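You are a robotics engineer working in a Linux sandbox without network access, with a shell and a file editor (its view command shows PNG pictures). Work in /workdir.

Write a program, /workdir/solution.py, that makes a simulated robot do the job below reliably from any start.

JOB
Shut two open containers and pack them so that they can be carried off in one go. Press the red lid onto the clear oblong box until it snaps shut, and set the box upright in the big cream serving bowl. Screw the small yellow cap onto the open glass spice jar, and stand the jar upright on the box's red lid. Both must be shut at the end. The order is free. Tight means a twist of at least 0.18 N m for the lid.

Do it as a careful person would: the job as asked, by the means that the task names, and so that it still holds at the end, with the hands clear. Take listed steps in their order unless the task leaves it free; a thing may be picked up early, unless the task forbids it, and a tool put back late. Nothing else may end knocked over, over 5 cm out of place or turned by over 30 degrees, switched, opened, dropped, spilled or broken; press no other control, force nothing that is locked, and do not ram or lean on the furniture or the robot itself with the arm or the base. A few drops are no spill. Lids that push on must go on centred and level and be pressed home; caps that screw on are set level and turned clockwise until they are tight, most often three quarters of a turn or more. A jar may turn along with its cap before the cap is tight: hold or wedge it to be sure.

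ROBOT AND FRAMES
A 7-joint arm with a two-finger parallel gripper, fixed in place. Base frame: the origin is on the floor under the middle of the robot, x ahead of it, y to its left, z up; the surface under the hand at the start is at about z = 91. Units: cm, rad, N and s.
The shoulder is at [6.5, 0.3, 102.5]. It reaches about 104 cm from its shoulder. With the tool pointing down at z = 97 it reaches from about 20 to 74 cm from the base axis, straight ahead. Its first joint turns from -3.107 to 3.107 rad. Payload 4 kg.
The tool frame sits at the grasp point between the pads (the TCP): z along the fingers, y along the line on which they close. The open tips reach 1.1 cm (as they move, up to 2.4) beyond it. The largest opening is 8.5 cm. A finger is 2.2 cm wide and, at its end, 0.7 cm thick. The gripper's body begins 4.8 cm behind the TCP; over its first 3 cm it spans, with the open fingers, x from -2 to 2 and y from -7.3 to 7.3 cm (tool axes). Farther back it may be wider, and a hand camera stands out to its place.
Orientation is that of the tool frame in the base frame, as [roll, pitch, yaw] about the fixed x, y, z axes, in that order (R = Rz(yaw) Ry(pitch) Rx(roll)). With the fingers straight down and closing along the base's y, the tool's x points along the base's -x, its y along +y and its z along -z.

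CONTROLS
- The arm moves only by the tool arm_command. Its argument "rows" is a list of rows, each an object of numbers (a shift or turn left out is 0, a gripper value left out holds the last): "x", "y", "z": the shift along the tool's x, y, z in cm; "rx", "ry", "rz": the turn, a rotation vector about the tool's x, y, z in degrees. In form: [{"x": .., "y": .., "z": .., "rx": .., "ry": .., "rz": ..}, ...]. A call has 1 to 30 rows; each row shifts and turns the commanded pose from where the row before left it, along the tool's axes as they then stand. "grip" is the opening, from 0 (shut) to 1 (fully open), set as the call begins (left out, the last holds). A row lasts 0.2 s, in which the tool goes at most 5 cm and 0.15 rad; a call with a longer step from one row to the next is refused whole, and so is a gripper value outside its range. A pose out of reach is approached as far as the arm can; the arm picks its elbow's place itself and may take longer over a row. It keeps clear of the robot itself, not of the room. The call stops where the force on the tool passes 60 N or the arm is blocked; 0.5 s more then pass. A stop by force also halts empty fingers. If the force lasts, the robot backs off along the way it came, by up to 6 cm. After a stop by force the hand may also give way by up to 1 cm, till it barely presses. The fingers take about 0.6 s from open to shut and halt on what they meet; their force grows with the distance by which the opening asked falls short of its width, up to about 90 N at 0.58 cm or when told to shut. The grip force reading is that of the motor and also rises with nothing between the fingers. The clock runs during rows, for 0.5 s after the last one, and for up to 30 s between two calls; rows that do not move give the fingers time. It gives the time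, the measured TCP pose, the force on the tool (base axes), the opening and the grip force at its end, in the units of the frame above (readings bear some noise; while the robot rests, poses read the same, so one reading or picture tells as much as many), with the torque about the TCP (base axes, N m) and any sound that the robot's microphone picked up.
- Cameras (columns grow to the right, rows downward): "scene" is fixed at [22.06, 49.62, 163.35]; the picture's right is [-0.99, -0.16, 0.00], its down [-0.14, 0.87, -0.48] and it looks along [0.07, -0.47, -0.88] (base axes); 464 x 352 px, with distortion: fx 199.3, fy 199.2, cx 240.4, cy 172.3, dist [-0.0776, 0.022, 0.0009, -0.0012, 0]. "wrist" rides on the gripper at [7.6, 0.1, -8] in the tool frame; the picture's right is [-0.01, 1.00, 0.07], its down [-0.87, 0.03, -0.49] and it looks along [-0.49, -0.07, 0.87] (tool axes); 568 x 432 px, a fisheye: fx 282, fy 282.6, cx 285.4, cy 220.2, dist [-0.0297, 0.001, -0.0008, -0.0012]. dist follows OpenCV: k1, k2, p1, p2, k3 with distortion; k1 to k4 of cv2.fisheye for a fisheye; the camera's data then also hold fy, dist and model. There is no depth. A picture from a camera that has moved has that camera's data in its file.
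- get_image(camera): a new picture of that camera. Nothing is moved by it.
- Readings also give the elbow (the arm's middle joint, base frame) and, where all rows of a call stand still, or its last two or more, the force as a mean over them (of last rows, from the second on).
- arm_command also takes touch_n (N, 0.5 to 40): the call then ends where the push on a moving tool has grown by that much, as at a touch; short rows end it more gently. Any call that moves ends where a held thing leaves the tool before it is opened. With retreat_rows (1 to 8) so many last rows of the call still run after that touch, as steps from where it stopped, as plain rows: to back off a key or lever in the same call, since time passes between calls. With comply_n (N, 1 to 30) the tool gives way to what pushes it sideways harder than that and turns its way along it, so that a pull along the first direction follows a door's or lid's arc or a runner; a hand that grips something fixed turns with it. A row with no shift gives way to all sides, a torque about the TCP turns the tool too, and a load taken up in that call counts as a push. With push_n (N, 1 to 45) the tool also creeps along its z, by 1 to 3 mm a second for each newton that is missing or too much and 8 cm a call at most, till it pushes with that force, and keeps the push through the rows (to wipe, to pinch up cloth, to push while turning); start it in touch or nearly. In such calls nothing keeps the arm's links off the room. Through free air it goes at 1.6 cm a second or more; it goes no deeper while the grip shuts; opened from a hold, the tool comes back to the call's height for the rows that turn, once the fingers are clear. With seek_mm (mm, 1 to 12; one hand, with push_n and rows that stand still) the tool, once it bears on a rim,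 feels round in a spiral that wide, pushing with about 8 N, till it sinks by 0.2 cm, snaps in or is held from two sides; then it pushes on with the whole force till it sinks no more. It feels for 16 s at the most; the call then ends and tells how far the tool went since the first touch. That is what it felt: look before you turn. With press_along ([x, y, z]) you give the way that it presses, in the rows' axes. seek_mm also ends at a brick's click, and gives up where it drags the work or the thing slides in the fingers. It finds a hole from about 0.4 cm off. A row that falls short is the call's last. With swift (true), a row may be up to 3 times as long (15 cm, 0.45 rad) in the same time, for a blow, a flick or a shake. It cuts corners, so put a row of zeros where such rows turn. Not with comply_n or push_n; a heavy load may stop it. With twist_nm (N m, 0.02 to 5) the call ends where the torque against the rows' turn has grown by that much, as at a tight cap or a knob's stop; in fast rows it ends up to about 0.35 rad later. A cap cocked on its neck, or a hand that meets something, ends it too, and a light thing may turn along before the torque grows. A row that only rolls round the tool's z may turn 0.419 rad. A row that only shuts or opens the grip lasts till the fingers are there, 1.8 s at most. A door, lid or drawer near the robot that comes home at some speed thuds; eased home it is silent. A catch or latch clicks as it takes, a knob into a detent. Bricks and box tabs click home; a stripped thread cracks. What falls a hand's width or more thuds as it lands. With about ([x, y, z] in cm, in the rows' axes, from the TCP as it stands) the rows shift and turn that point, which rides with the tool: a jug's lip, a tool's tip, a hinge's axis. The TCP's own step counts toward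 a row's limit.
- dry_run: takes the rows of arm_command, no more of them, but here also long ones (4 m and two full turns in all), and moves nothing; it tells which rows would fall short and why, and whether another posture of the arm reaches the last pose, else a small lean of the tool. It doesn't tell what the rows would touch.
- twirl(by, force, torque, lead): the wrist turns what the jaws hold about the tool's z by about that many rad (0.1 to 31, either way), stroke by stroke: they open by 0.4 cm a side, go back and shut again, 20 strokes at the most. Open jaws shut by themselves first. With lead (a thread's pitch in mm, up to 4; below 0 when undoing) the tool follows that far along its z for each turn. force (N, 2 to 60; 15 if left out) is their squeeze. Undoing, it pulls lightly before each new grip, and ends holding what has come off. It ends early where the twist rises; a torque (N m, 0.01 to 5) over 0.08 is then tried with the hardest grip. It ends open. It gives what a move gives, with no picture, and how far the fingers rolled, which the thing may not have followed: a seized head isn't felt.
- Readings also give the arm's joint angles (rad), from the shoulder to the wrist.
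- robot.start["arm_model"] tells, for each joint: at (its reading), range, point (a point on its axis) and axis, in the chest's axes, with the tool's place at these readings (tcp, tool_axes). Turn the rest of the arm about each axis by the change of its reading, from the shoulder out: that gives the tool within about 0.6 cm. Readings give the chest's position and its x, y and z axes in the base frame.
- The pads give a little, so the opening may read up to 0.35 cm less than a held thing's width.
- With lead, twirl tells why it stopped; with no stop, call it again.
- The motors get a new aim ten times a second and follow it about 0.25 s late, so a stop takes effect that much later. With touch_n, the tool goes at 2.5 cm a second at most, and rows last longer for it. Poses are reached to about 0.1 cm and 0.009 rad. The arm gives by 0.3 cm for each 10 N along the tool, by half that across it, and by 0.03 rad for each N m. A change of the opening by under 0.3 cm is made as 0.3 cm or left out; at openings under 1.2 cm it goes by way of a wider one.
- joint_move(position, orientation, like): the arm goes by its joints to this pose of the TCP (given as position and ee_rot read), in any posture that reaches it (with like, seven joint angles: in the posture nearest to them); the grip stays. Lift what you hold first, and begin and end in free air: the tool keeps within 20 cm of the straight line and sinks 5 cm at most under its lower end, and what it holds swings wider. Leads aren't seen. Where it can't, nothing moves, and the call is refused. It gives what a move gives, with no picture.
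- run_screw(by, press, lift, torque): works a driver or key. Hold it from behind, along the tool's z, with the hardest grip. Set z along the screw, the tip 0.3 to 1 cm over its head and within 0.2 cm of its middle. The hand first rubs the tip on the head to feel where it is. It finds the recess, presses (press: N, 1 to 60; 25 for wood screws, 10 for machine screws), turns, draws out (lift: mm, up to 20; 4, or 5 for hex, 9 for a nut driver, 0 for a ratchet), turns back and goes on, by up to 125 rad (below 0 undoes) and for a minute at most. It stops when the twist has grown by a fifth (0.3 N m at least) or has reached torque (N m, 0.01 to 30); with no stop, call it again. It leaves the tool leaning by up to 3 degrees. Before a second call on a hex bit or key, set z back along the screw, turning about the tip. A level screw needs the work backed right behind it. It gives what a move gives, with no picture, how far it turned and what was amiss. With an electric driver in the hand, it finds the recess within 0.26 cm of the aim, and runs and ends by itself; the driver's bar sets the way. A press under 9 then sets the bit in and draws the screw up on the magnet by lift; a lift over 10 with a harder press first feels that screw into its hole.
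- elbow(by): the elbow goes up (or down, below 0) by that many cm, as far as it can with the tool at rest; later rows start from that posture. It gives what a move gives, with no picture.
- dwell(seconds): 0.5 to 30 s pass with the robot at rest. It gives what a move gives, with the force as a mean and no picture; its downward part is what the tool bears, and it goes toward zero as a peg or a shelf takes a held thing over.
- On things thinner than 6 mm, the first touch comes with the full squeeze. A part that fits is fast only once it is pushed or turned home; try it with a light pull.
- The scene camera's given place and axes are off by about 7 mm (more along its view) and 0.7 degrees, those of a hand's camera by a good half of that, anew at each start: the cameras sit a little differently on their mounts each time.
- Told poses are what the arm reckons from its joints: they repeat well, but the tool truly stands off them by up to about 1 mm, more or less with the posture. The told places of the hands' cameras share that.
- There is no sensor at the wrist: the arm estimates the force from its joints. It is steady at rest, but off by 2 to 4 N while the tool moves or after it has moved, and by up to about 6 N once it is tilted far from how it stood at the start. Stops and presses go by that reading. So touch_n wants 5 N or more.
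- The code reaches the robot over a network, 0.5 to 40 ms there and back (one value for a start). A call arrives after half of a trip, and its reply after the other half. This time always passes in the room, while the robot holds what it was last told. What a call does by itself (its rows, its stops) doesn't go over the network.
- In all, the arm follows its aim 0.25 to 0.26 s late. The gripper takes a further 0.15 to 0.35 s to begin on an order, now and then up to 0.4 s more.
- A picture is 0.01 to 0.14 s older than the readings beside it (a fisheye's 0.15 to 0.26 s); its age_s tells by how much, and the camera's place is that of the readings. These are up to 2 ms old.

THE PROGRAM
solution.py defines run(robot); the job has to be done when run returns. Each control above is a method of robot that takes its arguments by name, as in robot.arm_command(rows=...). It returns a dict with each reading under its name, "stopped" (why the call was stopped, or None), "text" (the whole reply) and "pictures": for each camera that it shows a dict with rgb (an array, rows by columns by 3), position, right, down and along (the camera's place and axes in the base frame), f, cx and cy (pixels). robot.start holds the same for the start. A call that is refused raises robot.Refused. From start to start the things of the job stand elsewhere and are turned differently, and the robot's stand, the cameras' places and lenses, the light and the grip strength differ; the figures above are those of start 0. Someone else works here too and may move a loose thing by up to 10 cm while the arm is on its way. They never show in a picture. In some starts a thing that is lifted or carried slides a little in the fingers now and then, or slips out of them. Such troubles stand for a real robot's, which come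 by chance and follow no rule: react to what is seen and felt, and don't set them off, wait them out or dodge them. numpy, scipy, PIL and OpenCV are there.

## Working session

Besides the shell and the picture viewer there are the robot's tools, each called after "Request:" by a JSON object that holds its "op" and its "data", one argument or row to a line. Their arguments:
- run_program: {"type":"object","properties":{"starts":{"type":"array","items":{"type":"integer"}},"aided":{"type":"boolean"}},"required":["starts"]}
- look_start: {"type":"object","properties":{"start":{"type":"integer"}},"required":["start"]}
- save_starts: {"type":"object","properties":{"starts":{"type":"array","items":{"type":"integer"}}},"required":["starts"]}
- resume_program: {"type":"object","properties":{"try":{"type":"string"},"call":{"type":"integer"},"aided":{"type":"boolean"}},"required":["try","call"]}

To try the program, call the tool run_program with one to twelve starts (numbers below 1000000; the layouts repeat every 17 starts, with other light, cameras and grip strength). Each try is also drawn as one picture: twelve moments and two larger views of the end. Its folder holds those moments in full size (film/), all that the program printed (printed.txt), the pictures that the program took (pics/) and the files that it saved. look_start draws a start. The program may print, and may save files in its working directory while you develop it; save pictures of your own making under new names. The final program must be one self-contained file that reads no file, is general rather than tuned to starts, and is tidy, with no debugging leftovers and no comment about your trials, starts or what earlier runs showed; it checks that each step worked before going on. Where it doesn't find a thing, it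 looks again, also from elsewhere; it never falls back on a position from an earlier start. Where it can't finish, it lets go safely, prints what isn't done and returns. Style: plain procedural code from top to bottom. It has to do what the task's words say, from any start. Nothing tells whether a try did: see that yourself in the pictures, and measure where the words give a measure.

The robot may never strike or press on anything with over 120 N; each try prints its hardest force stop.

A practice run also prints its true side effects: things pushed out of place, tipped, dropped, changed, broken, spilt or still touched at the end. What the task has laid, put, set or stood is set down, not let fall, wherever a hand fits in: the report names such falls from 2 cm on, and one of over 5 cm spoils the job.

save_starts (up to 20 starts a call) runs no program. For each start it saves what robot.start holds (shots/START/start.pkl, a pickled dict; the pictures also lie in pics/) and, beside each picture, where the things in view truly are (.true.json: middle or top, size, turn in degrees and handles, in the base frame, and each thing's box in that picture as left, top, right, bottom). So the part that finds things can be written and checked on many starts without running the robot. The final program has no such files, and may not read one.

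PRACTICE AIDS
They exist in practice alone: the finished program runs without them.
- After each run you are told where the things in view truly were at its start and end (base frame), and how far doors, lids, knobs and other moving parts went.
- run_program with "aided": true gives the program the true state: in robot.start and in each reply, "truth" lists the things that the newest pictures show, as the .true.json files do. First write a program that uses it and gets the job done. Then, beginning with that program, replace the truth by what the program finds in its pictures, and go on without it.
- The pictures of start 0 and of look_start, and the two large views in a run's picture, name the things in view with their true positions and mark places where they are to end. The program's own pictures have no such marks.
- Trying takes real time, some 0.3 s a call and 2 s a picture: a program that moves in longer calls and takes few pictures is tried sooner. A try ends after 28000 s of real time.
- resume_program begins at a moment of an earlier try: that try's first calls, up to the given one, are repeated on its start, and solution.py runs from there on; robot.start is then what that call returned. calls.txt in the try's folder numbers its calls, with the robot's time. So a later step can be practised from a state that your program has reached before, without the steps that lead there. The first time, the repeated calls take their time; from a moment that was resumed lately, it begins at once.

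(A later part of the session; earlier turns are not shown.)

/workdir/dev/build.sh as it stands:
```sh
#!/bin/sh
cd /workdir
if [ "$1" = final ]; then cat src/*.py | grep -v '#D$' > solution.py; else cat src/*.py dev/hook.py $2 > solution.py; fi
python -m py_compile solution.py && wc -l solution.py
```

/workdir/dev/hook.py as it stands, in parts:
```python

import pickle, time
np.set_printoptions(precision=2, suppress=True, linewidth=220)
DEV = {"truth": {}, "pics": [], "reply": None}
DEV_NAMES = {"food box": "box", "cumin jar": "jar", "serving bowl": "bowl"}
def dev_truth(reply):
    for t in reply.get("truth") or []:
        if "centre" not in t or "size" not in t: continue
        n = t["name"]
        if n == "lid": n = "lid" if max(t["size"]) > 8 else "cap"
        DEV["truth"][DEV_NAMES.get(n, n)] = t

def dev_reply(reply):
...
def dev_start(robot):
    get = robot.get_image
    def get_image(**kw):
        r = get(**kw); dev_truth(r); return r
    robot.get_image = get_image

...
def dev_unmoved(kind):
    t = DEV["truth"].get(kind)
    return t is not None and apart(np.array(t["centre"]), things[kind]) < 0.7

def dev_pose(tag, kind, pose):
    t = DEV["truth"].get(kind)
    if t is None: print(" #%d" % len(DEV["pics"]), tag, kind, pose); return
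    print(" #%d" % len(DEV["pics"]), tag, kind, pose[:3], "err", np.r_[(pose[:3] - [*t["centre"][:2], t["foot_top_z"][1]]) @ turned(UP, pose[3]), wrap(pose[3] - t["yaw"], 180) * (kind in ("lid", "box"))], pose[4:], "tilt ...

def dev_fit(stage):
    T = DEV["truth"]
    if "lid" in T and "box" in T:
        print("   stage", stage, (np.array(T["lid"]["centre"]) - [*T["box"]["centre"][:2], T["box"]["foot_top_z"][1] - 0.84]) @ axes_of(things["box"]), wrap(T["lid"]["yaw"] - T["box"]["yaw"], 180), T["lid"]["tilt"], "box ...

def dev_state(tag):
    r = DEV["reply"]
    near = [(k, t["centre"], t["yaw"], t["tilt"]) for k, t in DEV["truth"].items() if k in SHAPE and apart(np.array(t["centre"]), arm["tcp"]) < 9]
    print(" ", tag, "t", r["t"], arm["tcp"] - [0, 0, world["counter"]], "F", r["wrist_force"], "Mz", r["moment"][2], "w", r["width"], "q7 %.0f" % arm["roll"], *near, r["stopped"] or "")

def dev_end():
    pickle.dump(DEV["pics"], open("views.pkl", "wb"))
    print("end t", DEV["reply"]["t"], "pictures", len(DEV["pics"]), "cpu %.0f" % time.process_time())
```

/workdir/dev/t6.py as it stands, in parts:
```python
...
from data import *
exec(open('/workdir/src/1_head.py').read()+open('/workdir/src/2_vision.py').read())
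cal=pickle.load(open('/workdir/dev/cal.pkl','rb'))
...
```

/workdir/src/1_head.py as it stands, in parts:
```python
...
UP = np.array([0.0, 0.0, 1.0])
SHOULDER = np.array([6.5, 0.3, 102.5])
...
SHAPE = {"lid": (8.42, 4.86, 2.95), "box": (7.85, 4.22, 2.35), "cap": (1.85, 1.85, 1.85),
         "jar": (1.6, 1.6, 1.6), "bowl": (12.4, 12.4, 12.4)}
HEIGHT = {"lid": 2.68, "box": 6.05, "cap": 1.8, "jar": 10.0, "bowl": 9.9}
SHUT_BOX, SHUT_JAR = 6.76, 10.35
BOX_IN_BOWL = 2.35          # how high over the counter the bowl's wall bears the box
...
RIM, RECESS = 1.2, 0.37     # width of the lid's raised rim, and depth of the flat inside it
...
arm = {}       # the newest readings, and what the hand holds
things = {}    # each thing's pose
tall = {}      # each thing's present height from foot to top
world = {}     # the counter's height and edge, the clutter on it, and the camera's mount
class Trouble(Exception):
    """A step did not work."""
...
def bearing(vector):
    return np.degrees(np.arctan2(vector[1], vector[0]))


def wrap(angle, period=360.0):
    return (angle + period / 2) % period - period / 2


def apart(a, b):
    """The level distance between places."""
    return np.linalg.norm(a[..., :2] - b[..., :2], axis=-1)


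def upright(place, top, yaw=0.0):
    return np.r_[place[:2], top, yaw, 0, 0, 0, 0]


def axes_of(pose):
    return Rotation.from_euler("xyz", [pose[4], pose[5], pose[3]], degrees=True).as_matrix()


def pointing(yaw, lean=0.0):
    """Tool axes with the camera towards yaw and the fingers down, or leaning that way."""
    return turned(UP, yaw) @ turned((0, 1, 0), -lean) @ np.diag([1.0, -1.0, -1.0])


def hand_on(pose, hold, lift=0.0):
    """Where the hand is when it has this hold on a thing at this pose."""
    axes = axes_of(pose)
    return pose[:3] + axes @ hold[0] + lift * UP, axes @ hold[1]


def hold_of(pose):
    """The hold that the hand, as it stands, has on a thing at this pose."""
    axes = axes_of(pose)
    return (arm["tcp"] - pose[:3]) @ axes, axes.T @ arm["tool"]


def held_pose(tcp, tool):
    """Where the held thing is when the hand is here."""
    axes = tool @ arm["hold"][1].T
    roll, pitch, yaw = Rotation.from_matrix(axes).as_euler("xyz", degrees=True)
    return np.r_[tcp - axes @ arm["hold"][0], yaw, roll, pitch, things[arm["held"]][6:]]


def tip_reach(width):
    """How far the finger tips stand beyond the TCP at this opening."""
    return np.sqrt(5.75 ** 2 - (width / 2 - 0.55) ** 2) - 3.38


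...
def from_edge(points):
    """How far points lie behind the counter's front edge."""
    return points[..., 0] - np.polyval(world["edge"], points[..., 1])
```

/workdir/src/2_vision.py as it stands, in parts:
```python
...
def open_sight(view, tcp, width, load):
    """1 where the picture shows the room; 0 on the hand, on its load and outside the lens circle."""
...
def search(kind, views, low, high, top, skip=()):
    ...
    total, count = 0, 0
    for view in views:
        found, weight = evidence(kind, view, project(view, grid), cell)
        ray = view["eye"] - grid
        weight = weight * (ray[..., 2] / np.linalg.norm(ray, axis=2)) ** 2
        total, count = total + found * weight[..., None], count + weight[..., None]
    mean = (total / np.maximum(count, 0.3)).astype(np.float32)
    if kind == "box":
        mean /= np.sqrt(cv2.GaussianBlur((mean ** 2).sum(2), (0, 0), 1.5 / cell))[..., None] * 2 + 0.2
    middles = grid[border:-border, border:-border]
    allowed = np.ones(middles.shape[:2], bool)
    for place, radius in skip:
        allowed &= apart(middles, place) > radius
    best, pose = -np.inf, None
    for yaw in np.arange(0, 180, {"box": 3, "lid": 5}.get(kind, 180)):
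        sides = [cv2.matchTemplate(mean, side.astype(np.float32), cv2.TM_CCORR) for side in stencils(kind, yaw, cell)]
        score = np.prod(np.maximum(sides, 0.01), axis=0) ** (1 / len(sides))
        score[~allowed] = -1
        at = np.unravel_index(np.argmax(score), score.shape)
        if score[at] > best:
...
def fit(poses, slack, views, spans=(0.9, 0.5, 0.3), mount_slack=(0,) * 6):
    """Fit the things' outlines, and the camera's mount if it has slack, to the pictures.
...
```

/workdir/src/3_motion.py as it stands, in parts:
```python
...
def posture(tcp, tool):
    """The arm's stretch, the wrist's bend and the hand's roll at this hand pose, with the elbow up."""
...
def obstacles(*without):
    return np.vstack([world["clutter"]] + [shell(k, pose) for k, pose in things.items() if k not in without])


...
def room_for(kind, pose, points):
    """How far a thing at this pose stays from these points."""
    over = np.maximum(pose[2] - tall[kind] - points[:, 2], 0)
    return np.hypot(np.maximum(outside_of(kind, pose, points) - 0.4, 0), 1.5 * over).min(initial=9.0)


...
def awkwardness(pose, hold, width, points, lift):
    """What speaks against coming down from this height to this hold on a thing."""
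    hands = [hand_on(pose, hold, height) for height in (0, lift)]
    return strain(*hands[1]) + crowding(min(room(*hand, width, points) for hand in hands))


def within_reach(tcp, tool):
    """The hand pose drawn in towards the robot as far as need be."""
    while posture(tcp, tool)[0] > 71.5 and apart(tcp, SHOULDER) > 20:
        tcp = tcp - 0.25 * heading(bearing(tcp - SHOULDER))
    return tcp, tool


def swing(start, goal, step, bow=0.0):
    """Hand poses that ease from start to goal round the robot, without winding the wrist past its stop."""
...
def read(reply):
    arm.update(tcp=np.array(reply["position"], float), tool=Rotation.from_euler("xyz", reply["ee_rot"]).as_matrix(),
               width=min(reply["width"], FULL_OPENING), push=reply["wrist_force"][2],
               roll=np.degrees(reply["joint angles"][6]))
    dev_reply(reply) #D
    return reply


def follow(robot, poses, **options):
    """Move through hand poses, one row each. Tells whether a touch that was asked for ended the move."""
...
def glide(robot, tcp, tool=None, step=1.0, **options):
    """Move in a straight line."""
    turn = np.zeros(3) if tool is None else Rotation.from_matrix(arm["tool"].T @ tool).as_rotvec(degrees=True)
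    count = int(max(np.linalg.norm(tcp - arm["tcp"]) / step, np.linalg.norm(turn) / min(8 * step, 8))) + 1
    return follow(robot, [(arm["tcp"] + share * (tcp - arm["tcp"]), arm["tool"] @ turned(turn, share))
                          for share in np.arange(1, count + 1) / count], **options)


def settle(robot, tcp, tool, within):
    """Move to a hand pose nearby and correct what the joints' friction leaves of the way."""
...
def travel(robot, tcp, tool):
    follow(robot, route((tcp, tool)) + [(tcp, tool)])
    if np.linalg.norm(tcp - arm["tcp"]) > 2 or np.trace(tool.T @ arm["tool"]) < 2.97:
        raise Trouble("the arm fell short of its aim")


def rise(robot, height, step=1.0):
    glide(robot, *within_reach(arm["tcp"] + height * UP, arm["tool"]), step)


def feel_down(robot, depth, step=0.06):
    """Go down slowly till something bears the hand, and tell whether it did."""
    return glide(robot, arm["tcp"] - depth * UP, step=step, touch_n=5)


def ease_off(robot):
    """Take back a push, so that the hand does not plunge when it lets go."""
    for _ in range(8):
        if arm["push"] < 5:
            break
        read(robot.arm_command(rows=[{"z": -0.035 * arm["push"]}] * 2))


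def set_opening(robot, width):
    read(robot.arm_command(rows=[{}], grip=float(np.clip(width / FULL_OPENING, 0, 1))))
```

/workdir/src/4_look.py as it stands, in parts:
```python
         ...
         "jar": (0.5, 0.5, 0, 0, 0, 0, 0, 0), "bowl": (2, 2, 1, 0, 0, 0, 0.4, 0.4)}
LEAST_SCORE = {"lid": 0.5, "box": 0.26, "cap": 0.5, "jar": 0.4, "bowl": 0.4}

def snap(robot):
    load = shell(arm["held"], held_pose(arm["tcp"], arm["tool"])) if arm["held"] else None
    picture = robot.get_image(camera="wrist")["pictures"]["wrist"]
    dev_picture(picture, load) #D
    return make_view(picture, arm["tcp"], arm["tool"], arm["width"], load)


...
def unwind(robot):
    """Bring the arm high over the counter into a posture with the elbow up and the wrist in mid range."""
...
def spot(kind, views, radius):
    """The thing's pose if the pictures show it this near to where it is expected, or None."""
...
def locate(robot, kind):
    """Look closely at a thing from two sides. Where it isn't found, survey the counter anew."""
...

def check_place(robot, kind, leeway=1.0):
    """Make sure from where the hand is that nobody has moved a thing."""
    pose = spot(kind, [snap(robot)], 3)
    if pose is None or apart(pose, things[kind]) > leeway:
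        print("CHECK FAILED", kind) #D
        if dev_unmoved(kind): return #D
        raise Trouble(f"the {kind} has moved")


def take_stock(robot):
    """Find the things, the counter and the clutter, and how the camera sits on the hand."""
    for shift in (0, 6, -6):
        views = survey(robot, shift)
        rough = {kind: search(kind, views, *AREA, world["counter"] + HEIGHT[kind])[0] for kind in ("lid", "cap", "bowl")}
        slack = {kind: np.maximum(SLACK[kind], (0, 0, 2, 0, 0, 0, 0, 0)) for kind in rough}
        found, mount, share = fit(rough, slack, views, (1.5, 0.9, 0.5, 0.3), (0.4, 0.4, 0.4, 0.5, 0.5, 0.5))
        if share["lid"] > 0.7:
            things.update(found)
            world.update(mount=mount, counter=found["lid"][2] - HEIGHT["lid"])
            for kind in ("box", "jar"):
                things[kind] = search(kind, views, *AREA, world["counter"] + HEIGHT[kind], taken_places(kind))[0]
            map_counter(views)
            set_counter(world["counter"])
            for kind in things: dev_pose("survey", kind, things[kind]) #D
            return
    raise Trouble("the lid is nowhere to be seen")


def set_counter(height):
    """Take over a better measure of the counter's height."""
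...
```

```bash
cd /workdir && python - <<'EOF'
s=open('src/2_vision.py').read()
s=s.replace('''1.5 / cell))[..., None] * 2 + 0.2
''','''1.5 / cell))[..., None] * 2 + 0.2
    if kind in ("box", "bowl"):
        mean[count[..., 0] == 0] = 0.2, 0, 0.2
''')
open('src/2_vision.py','w').write(s)
s=open('src/4_look.py').read()
a=s.index('def check_place'); b=s.index('def take_stock')
s=s[:a]+'''def still_there(kind, view):
    """The thing's pose in this picture if nobody has moved it, or None."""
    pose = spot(kind, [view], 3)
    if pose is None or apart(pose, things[kind]) > 0.9 or abs(wrap(pose[3] - things[kind][3], 180)) > LEEWAY[kind]:
        print("CHECK FAILED", kind, "truly unmoved" if dev_unmoved(kind) else "truly moved") #D
        return None
    return upright(pose, things[kind][2], things[kind][3])


'''+s[b:]
s=s.replace('LEAST_SCORE =','LEEWAY = {"lid": 2.5, "box": 2.5, "cap": 90, "jar": 90, "bowl": 90}\nLEAST_SCORE =')
open('src/4_look.py','w').write(s)
EOF
cat > src/5_job.py <<'EOF'


# ---------------------------------------------------------------- taking and putting

HOVER = 2.0


def holds_on(kind):
    """The opening to come with, the width to be gripped, and the holds, each with what speaks against it."""
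    if kind == "lid":
        across, height = RIM / 2 - SHAPE["lid"][1], tip_reach(0) - RECESS + 0.06
        return 2.5, RIM, [(0.3 * abs(along), (np.array([along, across, height]), pointing(yaw)))
                          for along in (0, -2, 2) for yaw in (0, 180)]
    if kind == "box":
        walls = (((0, -3.9, -0.3), 0), ((7.5, 0, -0.3), 90))
        return 3.0, 0.4, [(0.01 * (lean + yaw), (np.array(place), pointing(yaw + turn, lean)))
                          for place, yaw in walls for turn in (0, 180) for lean in (0, 15, 30)]
    if tall[kind] > 5:
        return 7.5, 4.25, [(0.01 * abs(lean - 30), ((6.3 - tall[kind]) * UP, pointing(0, lean))) for lean in (15, 30, 45)]
    return 6.0, 3.85, [(0.05 * abs(lean), ((0.75 + 0.015 * abs(lean)) * UP, pointing(0, lean))) for lean in (0, -18, 18)]


def handiest(pose, every, hold, width, points, lift=HOVER):
    """Of a thing's like-looking turns, the one that suits this hold best, with what speaks against it."""
    options = []
    for turn in range(0, 360, every):
        alike = upright(pose, pose[2], pose[3] + turn)
        roll = posture(*hand_on(alike, hold))[2]
        options.append((awkwardness(alike, hold, width, points, lift) + 0.002 * abs(roll), alike))
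    return min(options, key=lambda option: option[0])


def choose(kind, goal, support=None):
    """The best way to bring a thing to its goal: what speaks against it, the hold, and both poses turned to suit."""
    width, _, holds = holds_on(kind)
    every, options = 180 if kind in ("lid", "box") else 15, []
    for cost, hold in holds:
        taking, start = handiest(things[kind], every, hold, width, obstacles(kind))
        putting, end = handiest(goal, every if support else 15, hold, width, obstacles(kind, support), 2 * HOVER)
        options.append((cost + taking + putting, hold, start, end))
    print("   choose", kind, [round(float(o[0]), 1) for o in options]) #D
    return min(options, key=lambda option: option[0])


def close_on(robot, kind, hold):
    set_opening(robot, 0)
    if abs(arm["width"] - holds_on(kind)[1]) > 0.35:
        raise Trouble(f"the fingers missed the {kind}")
    arm.update(held=kind, hold=hold, taken_from=things[kind].copy())


def check_hold():
    if arm["width"] < holds_on(arm["held"])[1] - 0.7:
        raise Trouble(f"the {arm['held']} slipped out of the fingers")


def touch_lid(robot, tool):
    """Touch the lid's middle with shut fingers, and take over its place and height."""
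    set_opening(robot, 0)
    travel(robot, things["lid"][:3] + HOVER * UP - tip_reach(0) * tool[:, 2], tool)
    lid = still_there("lid", snap(robot))
    if lid is None:
        raise Trouble("the lid has moved")
    settle(robot, lid[:3] + 0.8 * UP - tip_reach(0) * tool[:, 2], tool, 0.15)
    if not feel_down(robot, 2.6):
        raise Trouble("the lid was not felt")
    dev_state("touch") #D
    lid[2] = arm["tcp"][2] + tip_reach(0) * tool[2, 2] - 1.1 * abs(tool[2, 0]) + RECESS
    things["lid"] = lid


def pinch_rim(robot, hold):
    """Take the lid by its raised rim. The rim is so low that its height is felt first."""
    touch_lid(robot, hand_on(things["lid"], hold)[1])
    rise(robot, 1.2)
    set_opening(robot, holds_on("lid")[0])
    settle(robot, *hand_on(things["lid"], hold, 1.0), 0.1)
    settle(robot, *hand_on(things["lid"], hold), (0.12, 0.12, 0.03))
    close_on(robot, "lid", hold)
    dev_state("pinched") #D


def clear_of(hold):
    """How far the hand has to be drawn back for its fingers to be clear of the thing."""
    return (tip_reach(0) - hold[0][2] + 1.0) / -hold[1][2, 2]


def reach_round(robot, kind, hold):
    """Come down on a thing with open fingers."""
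    set_opening(robot, holds_on(kind)[0])
    tcp, tool = hand_on(things[kind], hold)
    travel(robot, tcp - clear_of(hold) * tool[:, 2], tool)
    if still_there(kind, snap(robot)) is None:
        raise Trouble(f"the {kind} has moved")
    if glide(robot, tcp, tool, 0.45, touch_n=9):
        raise Trouble(f"the hand met something on its way to the {kind}")
    settle(robot, tcp, tool, 0.1)


def release(robot):
    """Open the fingers and draw them back."""
    kind = arm["held"]
    ease_off(robot)
    things[kind], arm["held"] = held_pose(arm["tcp"], arm["tool"]), None
    set_opening(robot, holds_on(kind)[0])
    glide(robot, *within_reach(arm["tcp"] - clear_of(arm["hold"]) * arm["tool"][:, 2], arm["tool"]))
    dev_state("released") #D


def carry(robot, pose, lift=0.0):
    if arm["tcp"][2] < hand_on(arm["taken_from"], arm["hold"], 0.5)[0][2]:
        rise(robot, 0.8, 0.4)
    travel(robot, *hand_on(pose, arm["hold"], lift))
    check_hold()


def carry_over(robot, kind, pose_over):
    """Carry the held thing to its pose over another, following that one if it has been moved meanwhile."""
    for _ in range(3):
        carry(robot, pose_over())
        view = snap(robot)
        pose = still_there(kind, view)
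        if pose is not None:
            return view, pose
        yaw = things[kind][3]
        things[kind][3] = yaw + wrap(locate(robot, kind)[3] - yaw, 180)
    raise Trouble(f"the {kind} keeps moving")


def set_down(robot, goal):
    """Lower the held thing at its goal till it stands, and let go."""
    settle(robot, *hand_on(goal, arm["hold"], 0.8), 0.1)
    dev_state("over goal") #D
    if not feel_down(robot, 1.8):
        raise Trouble(f"nothing bears the {arm['held']}")
    dev_state("down") #D
    release(robot)


def spot_cost(kind, places):
    """What speaks against working on a thing at these places: reach, the counter's edge and things nearby."""
    points = obstacles(kind)
    needed = SHAPE[kind][0] + np.where(points[:, 2] > world["counter"] + tall[kind] + 1, 10, 6)
    lack = np.array([(needed - apart(points, place)).max() for place in places])
    return np.maximum([lack, apart(places, SHOULDER) - 56, SHAPE[kind][0] + 5 - from_edge(places)], 0).sum(0)


def handy_place(kind, near):
    """The thing's pose at the nearest place with room to work on it."""
    places = world["bare"][::3]
    place = places[np.argmin(spot_cost(kind, places) + 0.1 * apart(places, near))]
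    return upright(place, world["counter"] + tall[kind], near[3])


def make_handy(robot, kind):
    _, hold, things[kind], goal = choose(kind, handy_place(kind, things[kind]))
    reach_round(robot, kind, hold)
    close_on(robot, kind, hold)
    carry(robot, goal, 0.8)
    set_down(robot, goal)


# ---------------------------------------------------------------- the box

# The lid's way onto the box: along, across, its top over the box's, roll and pitch. The lid has hardly any play,
# so first an end tab and then one side of the skirt hook over the light box and draw it into line.
SEATING = np.array([(0.7, 0.4, 3.7, 0, 4), (0.7, 0.4, 2.65, 0, 4), (-0.2, 0.4, 2.65, 0, 4), (-0.55, 0.4, 2.25, 0, 0),
                    (-0.45, 0.75, 1.9, -8, 0), (-0.45, -0.15, 1.9, -8, 0), (-0.45, -0.55, 1.05, 0, 0)])


def over_box(along, across, height, roll=0.0, pitch=0.0):
    box = things["box"]
    return np.r_[box[:3] + axes_of(box) @ (along, across, height), box[3], roll, pitch, 0, 0]


def beside_box():
    """A pose of the lid from which the camera sees the box past it."""
    for across in (4.5, 3.5, 2.5, 1.5):
        pose = over_box(0, across, 4.4, 8)
        if room_for("lid", pose, obstacles("lid", "box")) > 1.5:
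            break
    return pose


def see_lid_hold(view):
    """Measure how far the lid has slid along its rim and swung in the fingers."""
    view = dict(view, open=open_sight(view, arm["tcp"], arm["width"], None))
    pose = held_pose(arm["tcp"], arm["tool"])
    found, _, share = fit({"lid": pose}, {"lid": (1, 1, 0.3, 1, 3, 3, 0, 0)}, [view], (1.5, 0.9, 0.5, 0.3))
    dev_pose("in hand share %.2f" % share["lid"], "lid", found["lid"]); dev_pose("   expected", "lid", pose) #D
    if share["lid"] < 0.5:
        raise Trouble("the lid does not sit right in the fingers")
    along = axes_of(pose)[:, 0]
    pose[:3] += along * (along @ (found["lid"] - pose)[:3])
    pose[5] = found["lid"][5]
    arm["hold"] = hold_of(pose)


def lay_lid(robot):
    locate(robot, "box")
    cost, hold, things["lid"], goal = choose("lid", over_box(0, 0, 1), "box")
    things["box"][3] = goal[3]
    pinch_rim(robot, hold)
    set_counter(things["lid"][2] - HEIGHT["lid"])
    for _ in range(3):
        view, things["box"] = carry_over(robot, "box", beside_box)
        see_lid_hold(view)
        side = -np.sign(axes_of(things["box"])[:, 1] @ (things["box"][:3] - SHOULDER))
        stages = SEATING * (1, side, 1, side, 1)
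        settle(robot, *hand_on(over_box(*stages[0]), arm["hold"]), 0.08)
        path = np.vstack([np.linspace(a, b, 6)[1:] for a, b in zip(stages, stages[1:])])
        caught = follow(robot, [hand_on(over_box(*stage), arm["hold"]) for stage in path], touch_n=12)
        dev_fit(caught) #D
        check_hold()
        if not caught:
            release(robot)
            return
        rise(robot, over_box(*stages[0])[2] - held_pose(arm["tcp"], arm["tool"])[2], 0.4)
    raise Trouble("the lid does not go onto the box")


def press_lid(robot):
    lid = things["lid"]
    above = upright(lid, lid[2] + tip_reach(0), bearing(arm["tool"][:, 0]))
    for lean in (0, 6, 12):
        hold = (np.zeros(3), pointing(0, lean))
        cost, pose = handiest(above, 15, hold, 0, obstacles("lid", "box"))
        if cost < 1:
            break
    touch_lid(robot, hand_on(pose, hold)[1])
    print("loose top", round(things["lid"][2] - world["counter"], 2), lean) #D
    if abs(things["lid"][2] - world["counter"] - SHUT_BOX) > 0.4:
        raise Trouble("the lid lies askew on the box")
    for force in (25, 45, 45):
        reply = read(robot.arm_command(rows=[{}] * 8, push_n=force, press_along=(-UP @ arm["tool"]).tolist()))
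        dev_state("pressed") #D
        if "snap" in str(reply.get("heard")):
            break
    else:
        raise Trouble("the lid did not snap shut")
    tall["lid"], things["lid"][2] = SHUT_BOX, world["counter"] + SHUT_BOX
    del things["box"]
    ease_off(robot)
    rise(robot, HOVER)


def shut_box(robot):
    if locate(robot, "lid")[2] < world["counter"] + HEIGHT["box"]:
        lay_lid(robot)
    press_lid(robot)


def stow_box(robot):
    top = world["counter"] + BOX_IN_BOWL + SHUT_BOX
    locate(robot, "bowl")
    locate(robot, "lid")
    _, hold, things["lid"], goal = choose("lid", upright(things["bowl"], top))
    pinch_rim(robot, hold)
    view, _ = carry_over(robot, "bowl", lambda: upright(things["bowl"], top + 3.0, goal[3]))
    see_lid_hold(view)
    set_down(robot, upright(things["bowl"], top, goal[3]))


# ---------------------------------------------------------------- the jar

def centre(robot, kind, height):
    """Grip a round thing twice, crosswise, which tells exactly where its middle is. It stays in the hand."""
    width, points = holds_on(kind)[0], obstacles(kind)
    holds = [((height - tall[kind]) * UP, pointing(yaw)) for yaw in (0, 45, 90)]
    turns = [upright(things[kind], things[kind][2], yaw) for yaw in range(0, 360, 15)]
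    costs = [sum(awkwardness(pose, hold, width, points, HOVER) + 0.001 * abs(posture(*hand_on(pose, hold))[2])
                 for hold in holds) for pose in turns]
    print("centre cost", kind, round(min(costs), 2)) #D
    pose = things[kind] = turns[np.argmin(costs)]
    reach_round(robot, kind, holds[0])
    for hold in holds[::2]:
        arm["held"] = None
        set_opening(robot, width)
        settle(robot, *hand_on(pose, hold), 0.08)
        close_on(robot, kind, hold)
        jaws = arm["tool"][:, 1]
        pose[:3] += jaws * (jaws @ (arm["tcp"] - pose[:3]))
    dev_pose("centred", kind, pose) #D
    arm["hold"] = hold_of(pose)


def on_neck():
    """The cap's pose where it would rest on the jar's lip, with the wrist wound back for a long stroke."""
    jar = things["jar"]
    return upright(jar, world["counter"] + HEIGHT["jar"] + HEIGHT["cap"], bearing(jar[:3] - SHOULDER) + 30)


def shut_jar(robot):
    unwind(robot)
    jar = locate(robot, "jar")
    if spot_cost("jar", jar[None, :3])[0] > 2:
        make_handy(robot, "jar")
    locate(robot, "cap")
    centre(robot, "jar", 6.8)
    release(robot)
    centre(robot, "cap", 2.55)
    carry_over(robot, "jar", lambda: on_neck() + (0, 0, HOVER, 0, 0, 0, 0, 0))
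    goal = on_neck()
    settle(robot, *hand_on(goal, arm["hold"], 0.3), (0.04, 0.04, 0.15))
    dev_state("cap over jar") #D
    feel_down(robot, 2.2)
    dev_state("cap touch") #D
    if held_pose(arm["tcp"], arm["tool"])[2] > goal[2] - 0.7:
        read(robot.arm_command(rows=[{}] * 2, push_n=10, seek_mm=4))
        dev_state("seek") #D
    if held_pose(arm["tcp"], arm["tool"])[2] > goal[2] - 0.7:
        raise Trouble("the cap does not go onto the neck")
    for stroke in range(6):
        tighten = stroke >= 2
        count = int((arm["roll"] + 120) / 12)
        rows = [{"rz": 2.0}] * 25 if tighten else [{"rz": 12.0}] * count
        if tighten:
            read(robot.arm_command(rows=[{}] * 6, push_n=45))
        reply = read(robot.arm_command(rows=rows, push_n=45 if tighten else 10, twist_nm=0.28))
        dev_state("stroke") #D
        ease_off(robot)
        if tighten and reply["stopped"]:
            break
        if arm["roll"] < -60:
            tcp = arm["tcp"]
            set_opening(robot, 6)
            follow(robot, swing((tcp, arm["tool"]), (tcp, pointing(bearing(tcp - SHOULDER) + 60)), 2))
            settle(robot, tcp, pointing(bearing(tcp - SHOULDER) + 60), 0.07)
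            set_opening(robot, 0)
    release(robot)
    things["cap"], tall["cap"] = upright(things["cap"], world["counter"] + SHUT_JAR), SHUT_JAR
    del things["jar"]


def stow_jar(robot):
    top = world["counter"] + BOX_IN_BOWL + SHUT_BOX - RECESS + SHUT_JAR
    locate(robot, "lid")
    locate(robot, "cap")
    _, hold, things["cap"], goal = choose("cap", upright(things["lid"], top), "lid")
    reach_round(robot, "cap", hold)
    close_on(robot, "cap", hold)
    carry_over(robot, "lid", lambda: upright(things["lid"], top + 3.0, goal[3]))
    set_down(robot, upright(things["lid"], top, goal[3]))


def run(robot):
    dev_start(robot) #D
    arm.update(held=None)
    tall.update(HEIGHT)
    world.update(counter=91.0, mount=np.zeros(6), clutter=np.zeros((0, 3)))
    read(robot.start)
    try:
        for step in (take_stock, shut_box, stow_box, shut_jar, stow_jar):
            for attempt in range(3):
                try:
                    step(robot)
                    break
                except Trouble as trouble:
                    print("TROUBLE", trouble)
                    dev_state("trouble") #D
                    if arm["held"]:
                        read(robot.dwell(seconds=2)); snap(robot); dev_state("after"); return
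            else:
                return
        unwind(robot)
        print("DONE")
    finally: dev_end() #D
EOF
python - <<'EOF'
s=open('/workdir/dev/hook.py').read()
s=s.replace('''        DEV["truth"][DEV_NAMES.get(n, n)] = t
''','''        n = DEV_NAMES.get(n, n)
        old = DEV["truth"].get(n)
        if old and (n in SHAPE or n in ("salt shaker", "pepper mill")) and apart(np.array(old["centre"]), np.array(t["centre"])) > 1.6 and arm.get("held") not in (n, {"box": "lid", "jar": "cap"}.get(n, "")):
            print("   MOVED", n, old["centre"], old["yaw"], "->", t["centre"], t["yaw"], t["tilt"], "t", DEV["reply"]["t"], "tcp", arm["tcp"])
        if n == arm.get("held"):
            off = (np.array(t["centre"]) - arm["tcp"]) @ arm["tool"]
            if DEV.get("off") is not None and np.linalg.norm(off - DEV["off"]) > 0.22: print("   SLID", n, off - DEV["off"], "tilt", t["tilt"], "t", DEV["reply"]["t"], "w", arm["width"])
            DEV["off"] = off
        if not arm.get("held"): DEV["off"] = None
        DEV["truth"][n] = t
''')
s=s.replace('''r["stopped"] or "")''','''(r["stopped"] or "")[:45])''')
s=s.replace('''    print("end t",''','''    sys.stdout = DEV["out"]; text = DEV["log"].getvalue(); open("log.txt", "w").write(text)
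    print("\\n".join(l[:150] for l in text.split("\\n") if any(k in l for k in ("TROUBLE", "MOVED", "SLID", "CHECK", "DONE", "one"))))
    print("end t",''')
s=s.replace('''    get = robot.get_image
''','''    DEV["out"] = sys.stdout; sys.stdout = DEV["log"] = io.StringIO()
    get = robot.get_image
''').replace("import pickle, time","import pickle, time, sys, io")
open('/workdir/dev/hook.py','w').write(s)
EOF
dev/build.sh dev
```

```text
1146 solution.py
```

Request:
{"op": "run_program", "data": {
  "starts": [0,1,3,4,5,6],
  "aided": true
}}

```text
start 0: the program ran to its end; ended at 91 s after 41 calls; force stops 0; side effects: the hand isn't clear of food box/cap; picture: runs/024_start0/film.png
truly, at the start (base frame, cm): food box middle [70.9, 6.1, 94.0], turned -81.0 degrees; serving bowl top [57.6, -26.8, 91.8], turned 74.0 degrees; cumin jar middle [50.4, 13.0, 96.0], turned -9.0 degrees; lid middle [49.5, 41.2, 92.8], turned -108.0 degrees; lid middle [47.0, -0.4, 91.9], turned -37.0 degrees; serving bowl middle [57.6, -26.8, 96.0], turned 74.0 degrees; pepper mill head middle [64.9, 25.2, 105.3], turned to 0.0 degrees (shut 0.0, open 360.0); salt shaker middle [68.6, 18.7, 95.4], turned -56.0 degrees; pepper mill middle [64.9, 25.2, 96.9], turned -47.0 degrees
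truly, at the end (base frame, cm): food box middle [70.9, 6.1, 94.0], turned -81.0 degrees; serving bowl top [57.6, -26.8, 91.8], turned 74.0 degrees; cumin jar middle [50.4, 13.0, 96.0], turned -9.0 degrees; lid middle [49.5, 41.3, 92.8], turned -108.0 degrees; pepper mill middle [64.9, 25.2, 96.9], turned -47.0 degrees; pepper mill head middle [64.9, 25.2, 105.3], turned to 0.0 degrees (shut 0.0, open 360.0); potato masher middle [71.2, 41.7, 94.0], turned 104.0 degrees; dip dish middle [60.7, 69.8, 92.5], turned -55.0 degrees; salt shaker middle [68.6, 18.7, 95.4], turned -56.0 degrees; fork middle [80.8, 44.0, 92.0], turned 95.0 degrees; shot glass middle [76.7, 71.0, 93.9], turned -121.0 degrees
truly, parts that move: pepper mill head turns from 0 (shut) to 360 (open) degrees: 0 at the start, 0 to 0 on the way, 0 at the end; kitchen scale tare button slides from 0 (shut) to 2 (open) mm: -0 at the start, -0 to -0 on the way, -0 at the end; citrus press lever turns from 143 (shut) to 0 (open) degrees: -0 at the start, -0 to -0 on the way, -0 at the end
   SLID lid [ 0.04 -0.22  1.  ] tilt 0 t 88.8 w 0.0
   !! t 88.8 ['stopped in row 1: the held thing left the tool; the commanded pose is now the measured one']
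TROUBLE stopped in row 1: the held thing left the tool; the commanded pose is now the measured one
end t 91.3 pictures 14 cpu 10

start 1: the program ran to its end; ended at 109 s after 51 calls; force stops 0; side effects: none; picture: runs/024_start1/film.png
truly, at the start (base frame, cm): food box middle [46.9, -0.8, 93.9], turned -48.0 degrees; serving bowl top [48.7, -35.9, 91.6], turned 86.0 degrees; cumin jar middle [72.9, -30.3, 95.8], turned 149.0 degrees; lid middle [48.8, 18.6, 92.7], turned -56.0 degrees; salt shaker middle [64.8, 4.8, 95.2], turned -116.0 degrees; pepper mill head middle [74.0, 10.7, 105.2], turned to 0.0 degrees (shut 0.0, open 360.0); pepper mill middle [74.0, 10.7, 96.8], turned -69.0 degrees; lid middle [45.5, -17.3, 91.7], turned -106.0 degrees; potato masher middle [79.0, 31.4, 93.8], turned 72.0 degrees
truly, at the end (base frame, cm): food box middle [46.9, -0.8, 93.9], turned -48.0 degrees; serving bowl top [48.7, -35.9, 91.6], turned 86.0 degrees; cumin jar middle [72.9, -30.3, 95.8], turned 149.0 degrees; lid middle [48.8, 18.6, 92.7], turned -56.0 degrees; salt shaker middle [64.8, 4.8, 95.2], turned -116.0 degrees; pepper mill middle [74.0, 10.7, 96.8], turned -69.0 degrees; pepper mill head middle [74.0, 10.7, 105.2], turned to 0.0 degrees (shut 0.0, open 360.0); potato masher middle [79.0, 31.4, 93.8], turned 72.0 degrees; lid middle [45.5, -17.3, 91.7], turned -106.0 degrees
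truly, parts that move: pepper mill head turns from 0 (shut) to 360 (open) degrees: 0 at the start, 0 to 0 on the way, 0 at the end; citrus press lever turns from 143 (shut) to 0 (open) degrees: -0 at the start, -0 to -0 on the way, -0 at the end
CHECK FAILED lid truly unmoved
TROUBLE the lid has moved
CHECK FAILED lid truly unmoved
TROUBLE the lid has moved
CHECK FAILED lid truly unmoved
TROUBLE the lid has moved
end t 109.3 pictures 23 cpu 9

start 3: the program ran to its end; ended at 321 s after 148 calls; force stops 0; side effects: cumin jar/cap is still touched; picture: runs/024_start3/film.png
truly, at the start (base frame, cm): food box middle [49.3, 12.6, 94.7], turned 85.0 degrees; serving bowl top [54.2, -21.2, 92.5], turned 88.0 degrees; cumin jar middle [70.7, 9.2, 96.7], turned 56.0 degrees; lid middle [49.5, 34.3, 93.5], turned -120.0 degrees; lid middle [49.8, -3.1, 92.6], turned -42.0 degrees; pepper mill head middle [64.7, 22.6, 106.0], turned to 0.0 degrees (shut 0.0, open 360.0); pepper mill middle [64.7, 22.6, 97.6], turned -32.0 degrees; serving bowl middle [54.2, -21.2, 96.7], turned 88.0 degrees; salt shaker middle [72.7, 17.5, 96.1], turned -38.0 degrees
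truly, at the end (base frame, cm): food box middle [54.1, -21.9, 97.2], turned -15.0 degrees; serving bowl top [54.2, -21.9, 92.5], turned 89.0 degrees; cumin jar middle [62.1, 4.9, 96.7], turned 10.0 degrees; lid middle [54.1, -21.9, 100.1], turned 165.0 degrees; lid middle [58.9, 12.0, 114.3], turned 148.0 degrees; pepper mill head middle [64.7, 22.6, 106.0], turned to 0.0 degrees (shut 0.0, open 360.0); pepper mill middle [64.7, 22.6, 97.6], turned -32.0 degrees; salt shaker middle [72.7, 17.5, 96.1], turned -38.0 degrees; potato masher middle [68.0, 44.8, 94.7], turned 119.0 degrees; citrus press lever middle [95.5, 5.3, 104.7], turned to -0.0 degrees (shut 143.0, open 0.0); serving bowl middle [54.2, -21.9, 96.7], turned 89.0 degrees; peeled avocado half middle [89.2, -5.7, 93.6]; peeled avocado half middle [86.6, -12.6, 93.6]; peeled avocado half middle [90.7, -9.3, 95.7]; slotted strainer middle [98.6, 12.9, 96.9], turned -110.0 degrees; fork middle [78.7, 42.7, 92.7], turned 96.0 degrees
truly, parts that move: pepper mill head turns from 0 (shut) to 360 (open) degrees: 0 at the start, 0 to 0 on the way, 0 at the end; kitchen scale tare button slides from 0 (shut) to 2 (open) mm: -0 at the start, -0 to -0 on the way, -0 at the end; citrus press lever turns from 143 (shut) to 0 (open) degrees: -0 at the start, -0 to -0 on the way, -0 at the end
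CHECK FAILED jar truly unmoved
CHECK FAILED jar truly unmoved
CHECK FAILED jar truly unmoved
TROUBLE the jar keeps moving
end t 320.5 pictures 38 cpu 12

start 4: the program ran to its end; ended at 886 s after 412 calls; force stops 0; side effects: none; picture: runs/024_start4/film.png
truly, at the start (base frame, cm): food box middle [60.2, -2.5, 93.8], turned 91.0 degrees; serving bowl top [47.6, -40.4, 91.6], turned 175.0 degrees; cumin jar middle [70.2, -5.9, 95.8], turned 1.0 degrees; lid middle [42.7, 30.0, 92.6], turned -102.0 degrees; pepper mill head middle [66.2, 19.4, 105.1], turned to 0.0 degrees (shut 0.0, open 360.0); pepper mill middle [66.2, 19.4, 96.7], turned -122.0 degrees
truly, at the end (base frame, cm): food box middle [60.2, -2.5, 93.8], turned 91.0 degrees; serving bowl top [47.6, -40.4, 91.6], turned 175.0 degrees; cumin jar middle [70.2, -5.9, 95.8], turned 1.0 degrees; lid middle [42.7, 30.0, 92.6], turned -102.0 degrees; pepper mill head middle [66.2, 19.4, 105.1], turned to 0.0 degrees (shut 0.0, open 360.0); pepper mill middle [66.2, 19.4, 96.7], turned -122.0 degrees; salt shaker middle [72.0, 10.1, 95.2], turned -100.0 degrees; potato masher middle [70.3, 37.7, 93.8], turned 114.0 degrees; fork middle [81.0, 30.7, 91.9], turned 91.0 degrees; lid middle [50.8, -14.1, 91.7], turned -104.0 degrees
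truly, parts that move: pepper mill head turns from 0 (shut) to 360 (open) degrees: 0 at the start, 0 to 0 on the way, 0 at the end; citrus press lever turns from 143 (shut) to 0 (open) degrees: -0 at the start, -0 to -0 on the way, -0 at the end; kitchen scale tare button slides from 0 (shut) to 2 (open) mm: -0 at the start, -0 to -0 on the way, -0 at the end
TROUBLE the box is nowhere to be seen
TROUBLE the box is nowhere to be seen
TROUBLE the box is nowhere to be seen
end t 886.0 pictures 186 cpu 130

start 5: the program ran to its end; ended at 147 s after 73 calls; force stops 0; side effects: none; picture: runs/024_start5/film.png
truly, at the start (base frame, cm): food box middle [54.8, 5.7, 94.8], turned -145.0 degrees; serving bowl top [50.1, -36.1, 92.6], turned 98.0 degrees; cumin jar middle [64.6, -15.3, 96.8], turned 79.0 degrees; lid middle [51.0, 25.7, 93.6], turned -66.0 degrees; serving bowl middle [50.1, -36.1, 96.8], turned 98.0 degrees; lid middle [53.9, -9.4, 92.7], turned -78.0 degrees
truly, at the end (base frame, cm): food box middle [54.8, 5.7, 94.8], turned -145.0 degrees; cumin jar middle [64.6, -15.3, 96.8], turned 79.0 degrees; lid middle [53.5, 27.1, 93.6], turned -66.0 degrees; pepper mill head middle [71.4, 13.7, 106.1], turned to 0.0 degrees (shut 0.0, open 360.0); pepper mill middle [71.4, 13.7, 97.7], turned -105.0 degrees; salt shaker middle [70.7, 5.0, 96.2], turned -132.0 degrees; potato masher middle [77.0, 35.0, 94.8], turned 106.0 degrees; lid middle [53.9, -9.4, 92.7], turned -78.0 degrees; fork middle [84.9, 35.7, 92.9], turned 94.0 degrees
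truly, parts that move: pepper mill head turns from 0 (shut) to 360 (open) degrees: 0 at the start, 0 to 0 on the way, 0 at the end; kitchen scale tare button slides from 0 (shut) to 2 (open) mm: -0 at the start, -0 to -0 on the way, -0 at the end; citrus press lever turns from 143 (shut) to 0 (open) degrees: -0 at the start, -0 to -0 on the way, -0 at the end
CHECK FAILED lid truly unmoved
TROUBLE the lid has moved
TROUBLE the fingers missed the lid
   SLID lid [0.13 2.54 7.56] tilt 0 t 144.8 w 0.0
   !! t 144.8 ['stopped in row 5: the held thing left the tool; the commanded pose is now the measured one']
TROUBLE stopped in row 5: the held thing left the tool; the commanded pose is now the measured one
   SLID lid [-0.01  0.02  0.29] tilt 0 t 147.3 w 0.0
end t 147.3 pictures 24 cpu 9

start 6: the program ran to its end; ended at 116 s after 51 calls; force stops 0; side effects: none; picture: runs/024_start6/film.png
truly, at the start (base frame, cm): food box middle [60.1, -0.6, 93.2], turned 87.0 degrees; serving bowl top [55.8, -30.0, 91.0], turned -6.0 degrees; cumin jar middle [47.3, 7.7, 95.2], turned 43.0 degrees; lid middle [59.5, 25.9, 92.0], turned -55.0 degrees; serving bowl middle [55.8, -30.0, 95.2], turned -6.0 degrees; lid middle [48.4, -12.1, 91.1], turned -80.0 degrees
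truly, at the end (base frame, cm): food box middle [60.1, -0.6, 93.2], turned 87.0 degrees; cumin jar middle [45.6, 7.9, 95.2], turned 43.0 degrees; lid middle [50.0, 7.2, 95.0], turned 80.0 degrees; salt shaker middle [76.1, 6.9, 94.6], turned -58.0 degrees; lid middle [48.4, -12.1, 91.1], turned -80.0 degrees; pepper mill head middle [79.9, 16.2, 104.5], turned to 0.0 degrees (shut 0.0, open 360.0); pepper mill middle [79.9, 16.2, 96.1], turned -47.0 degrees; serving bowl middle [55.8, -30.0, 95.2], turned -6.0 degrees; potato masher middle [77.3, 39.1, 93.2], turned 110.0 degrees; peeled avocado half middle [93.3, -17.3, 92.1]; peeled avocado half middle [89.9, -23.9, 92.1]; citrus press lever middle [100.8, -7.1, 103.2], turned to -0.0 degrees (shut 143.0, open 0.0); peeled avocado half middle [94.4, -21.1, 94.2]; slotted strainer middle [104.7, 0.1, 95.4], turned -117.0 degrees
truly, parts that move: pepper mill head turns from 0 (shut) to 360 (open) degrees: 0 at the start, 0 to 0 on the way, 0 at the end; citrus press lever turns from 143 (shut) to 0 (open) degrees: -0 at the start, -0 to -0 on the way, -0 at the end
CHECK FAILED lid truly unmoved
TROUBLE the lid has moved
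   MOVED jar [47.3, 7.7, 95.2] 43.0 -> [45.7, 7.9, 95.2] 43.0 0 t 113.7 tcp [ 60.16   2.82 103.69]
   SLID lid [ 0.04 -5.74  6.98] tilt 113 t 113.7 w 0.0
   !! t 113.7 ['stopped in row 25: the held thing left the tool; the commanded pose is now the measured one']
TROUBLE stopped in row 25: the held thing left the tool; the commanded pose is now the measured one
end t 116.2 pictures 19 cpu 9
```

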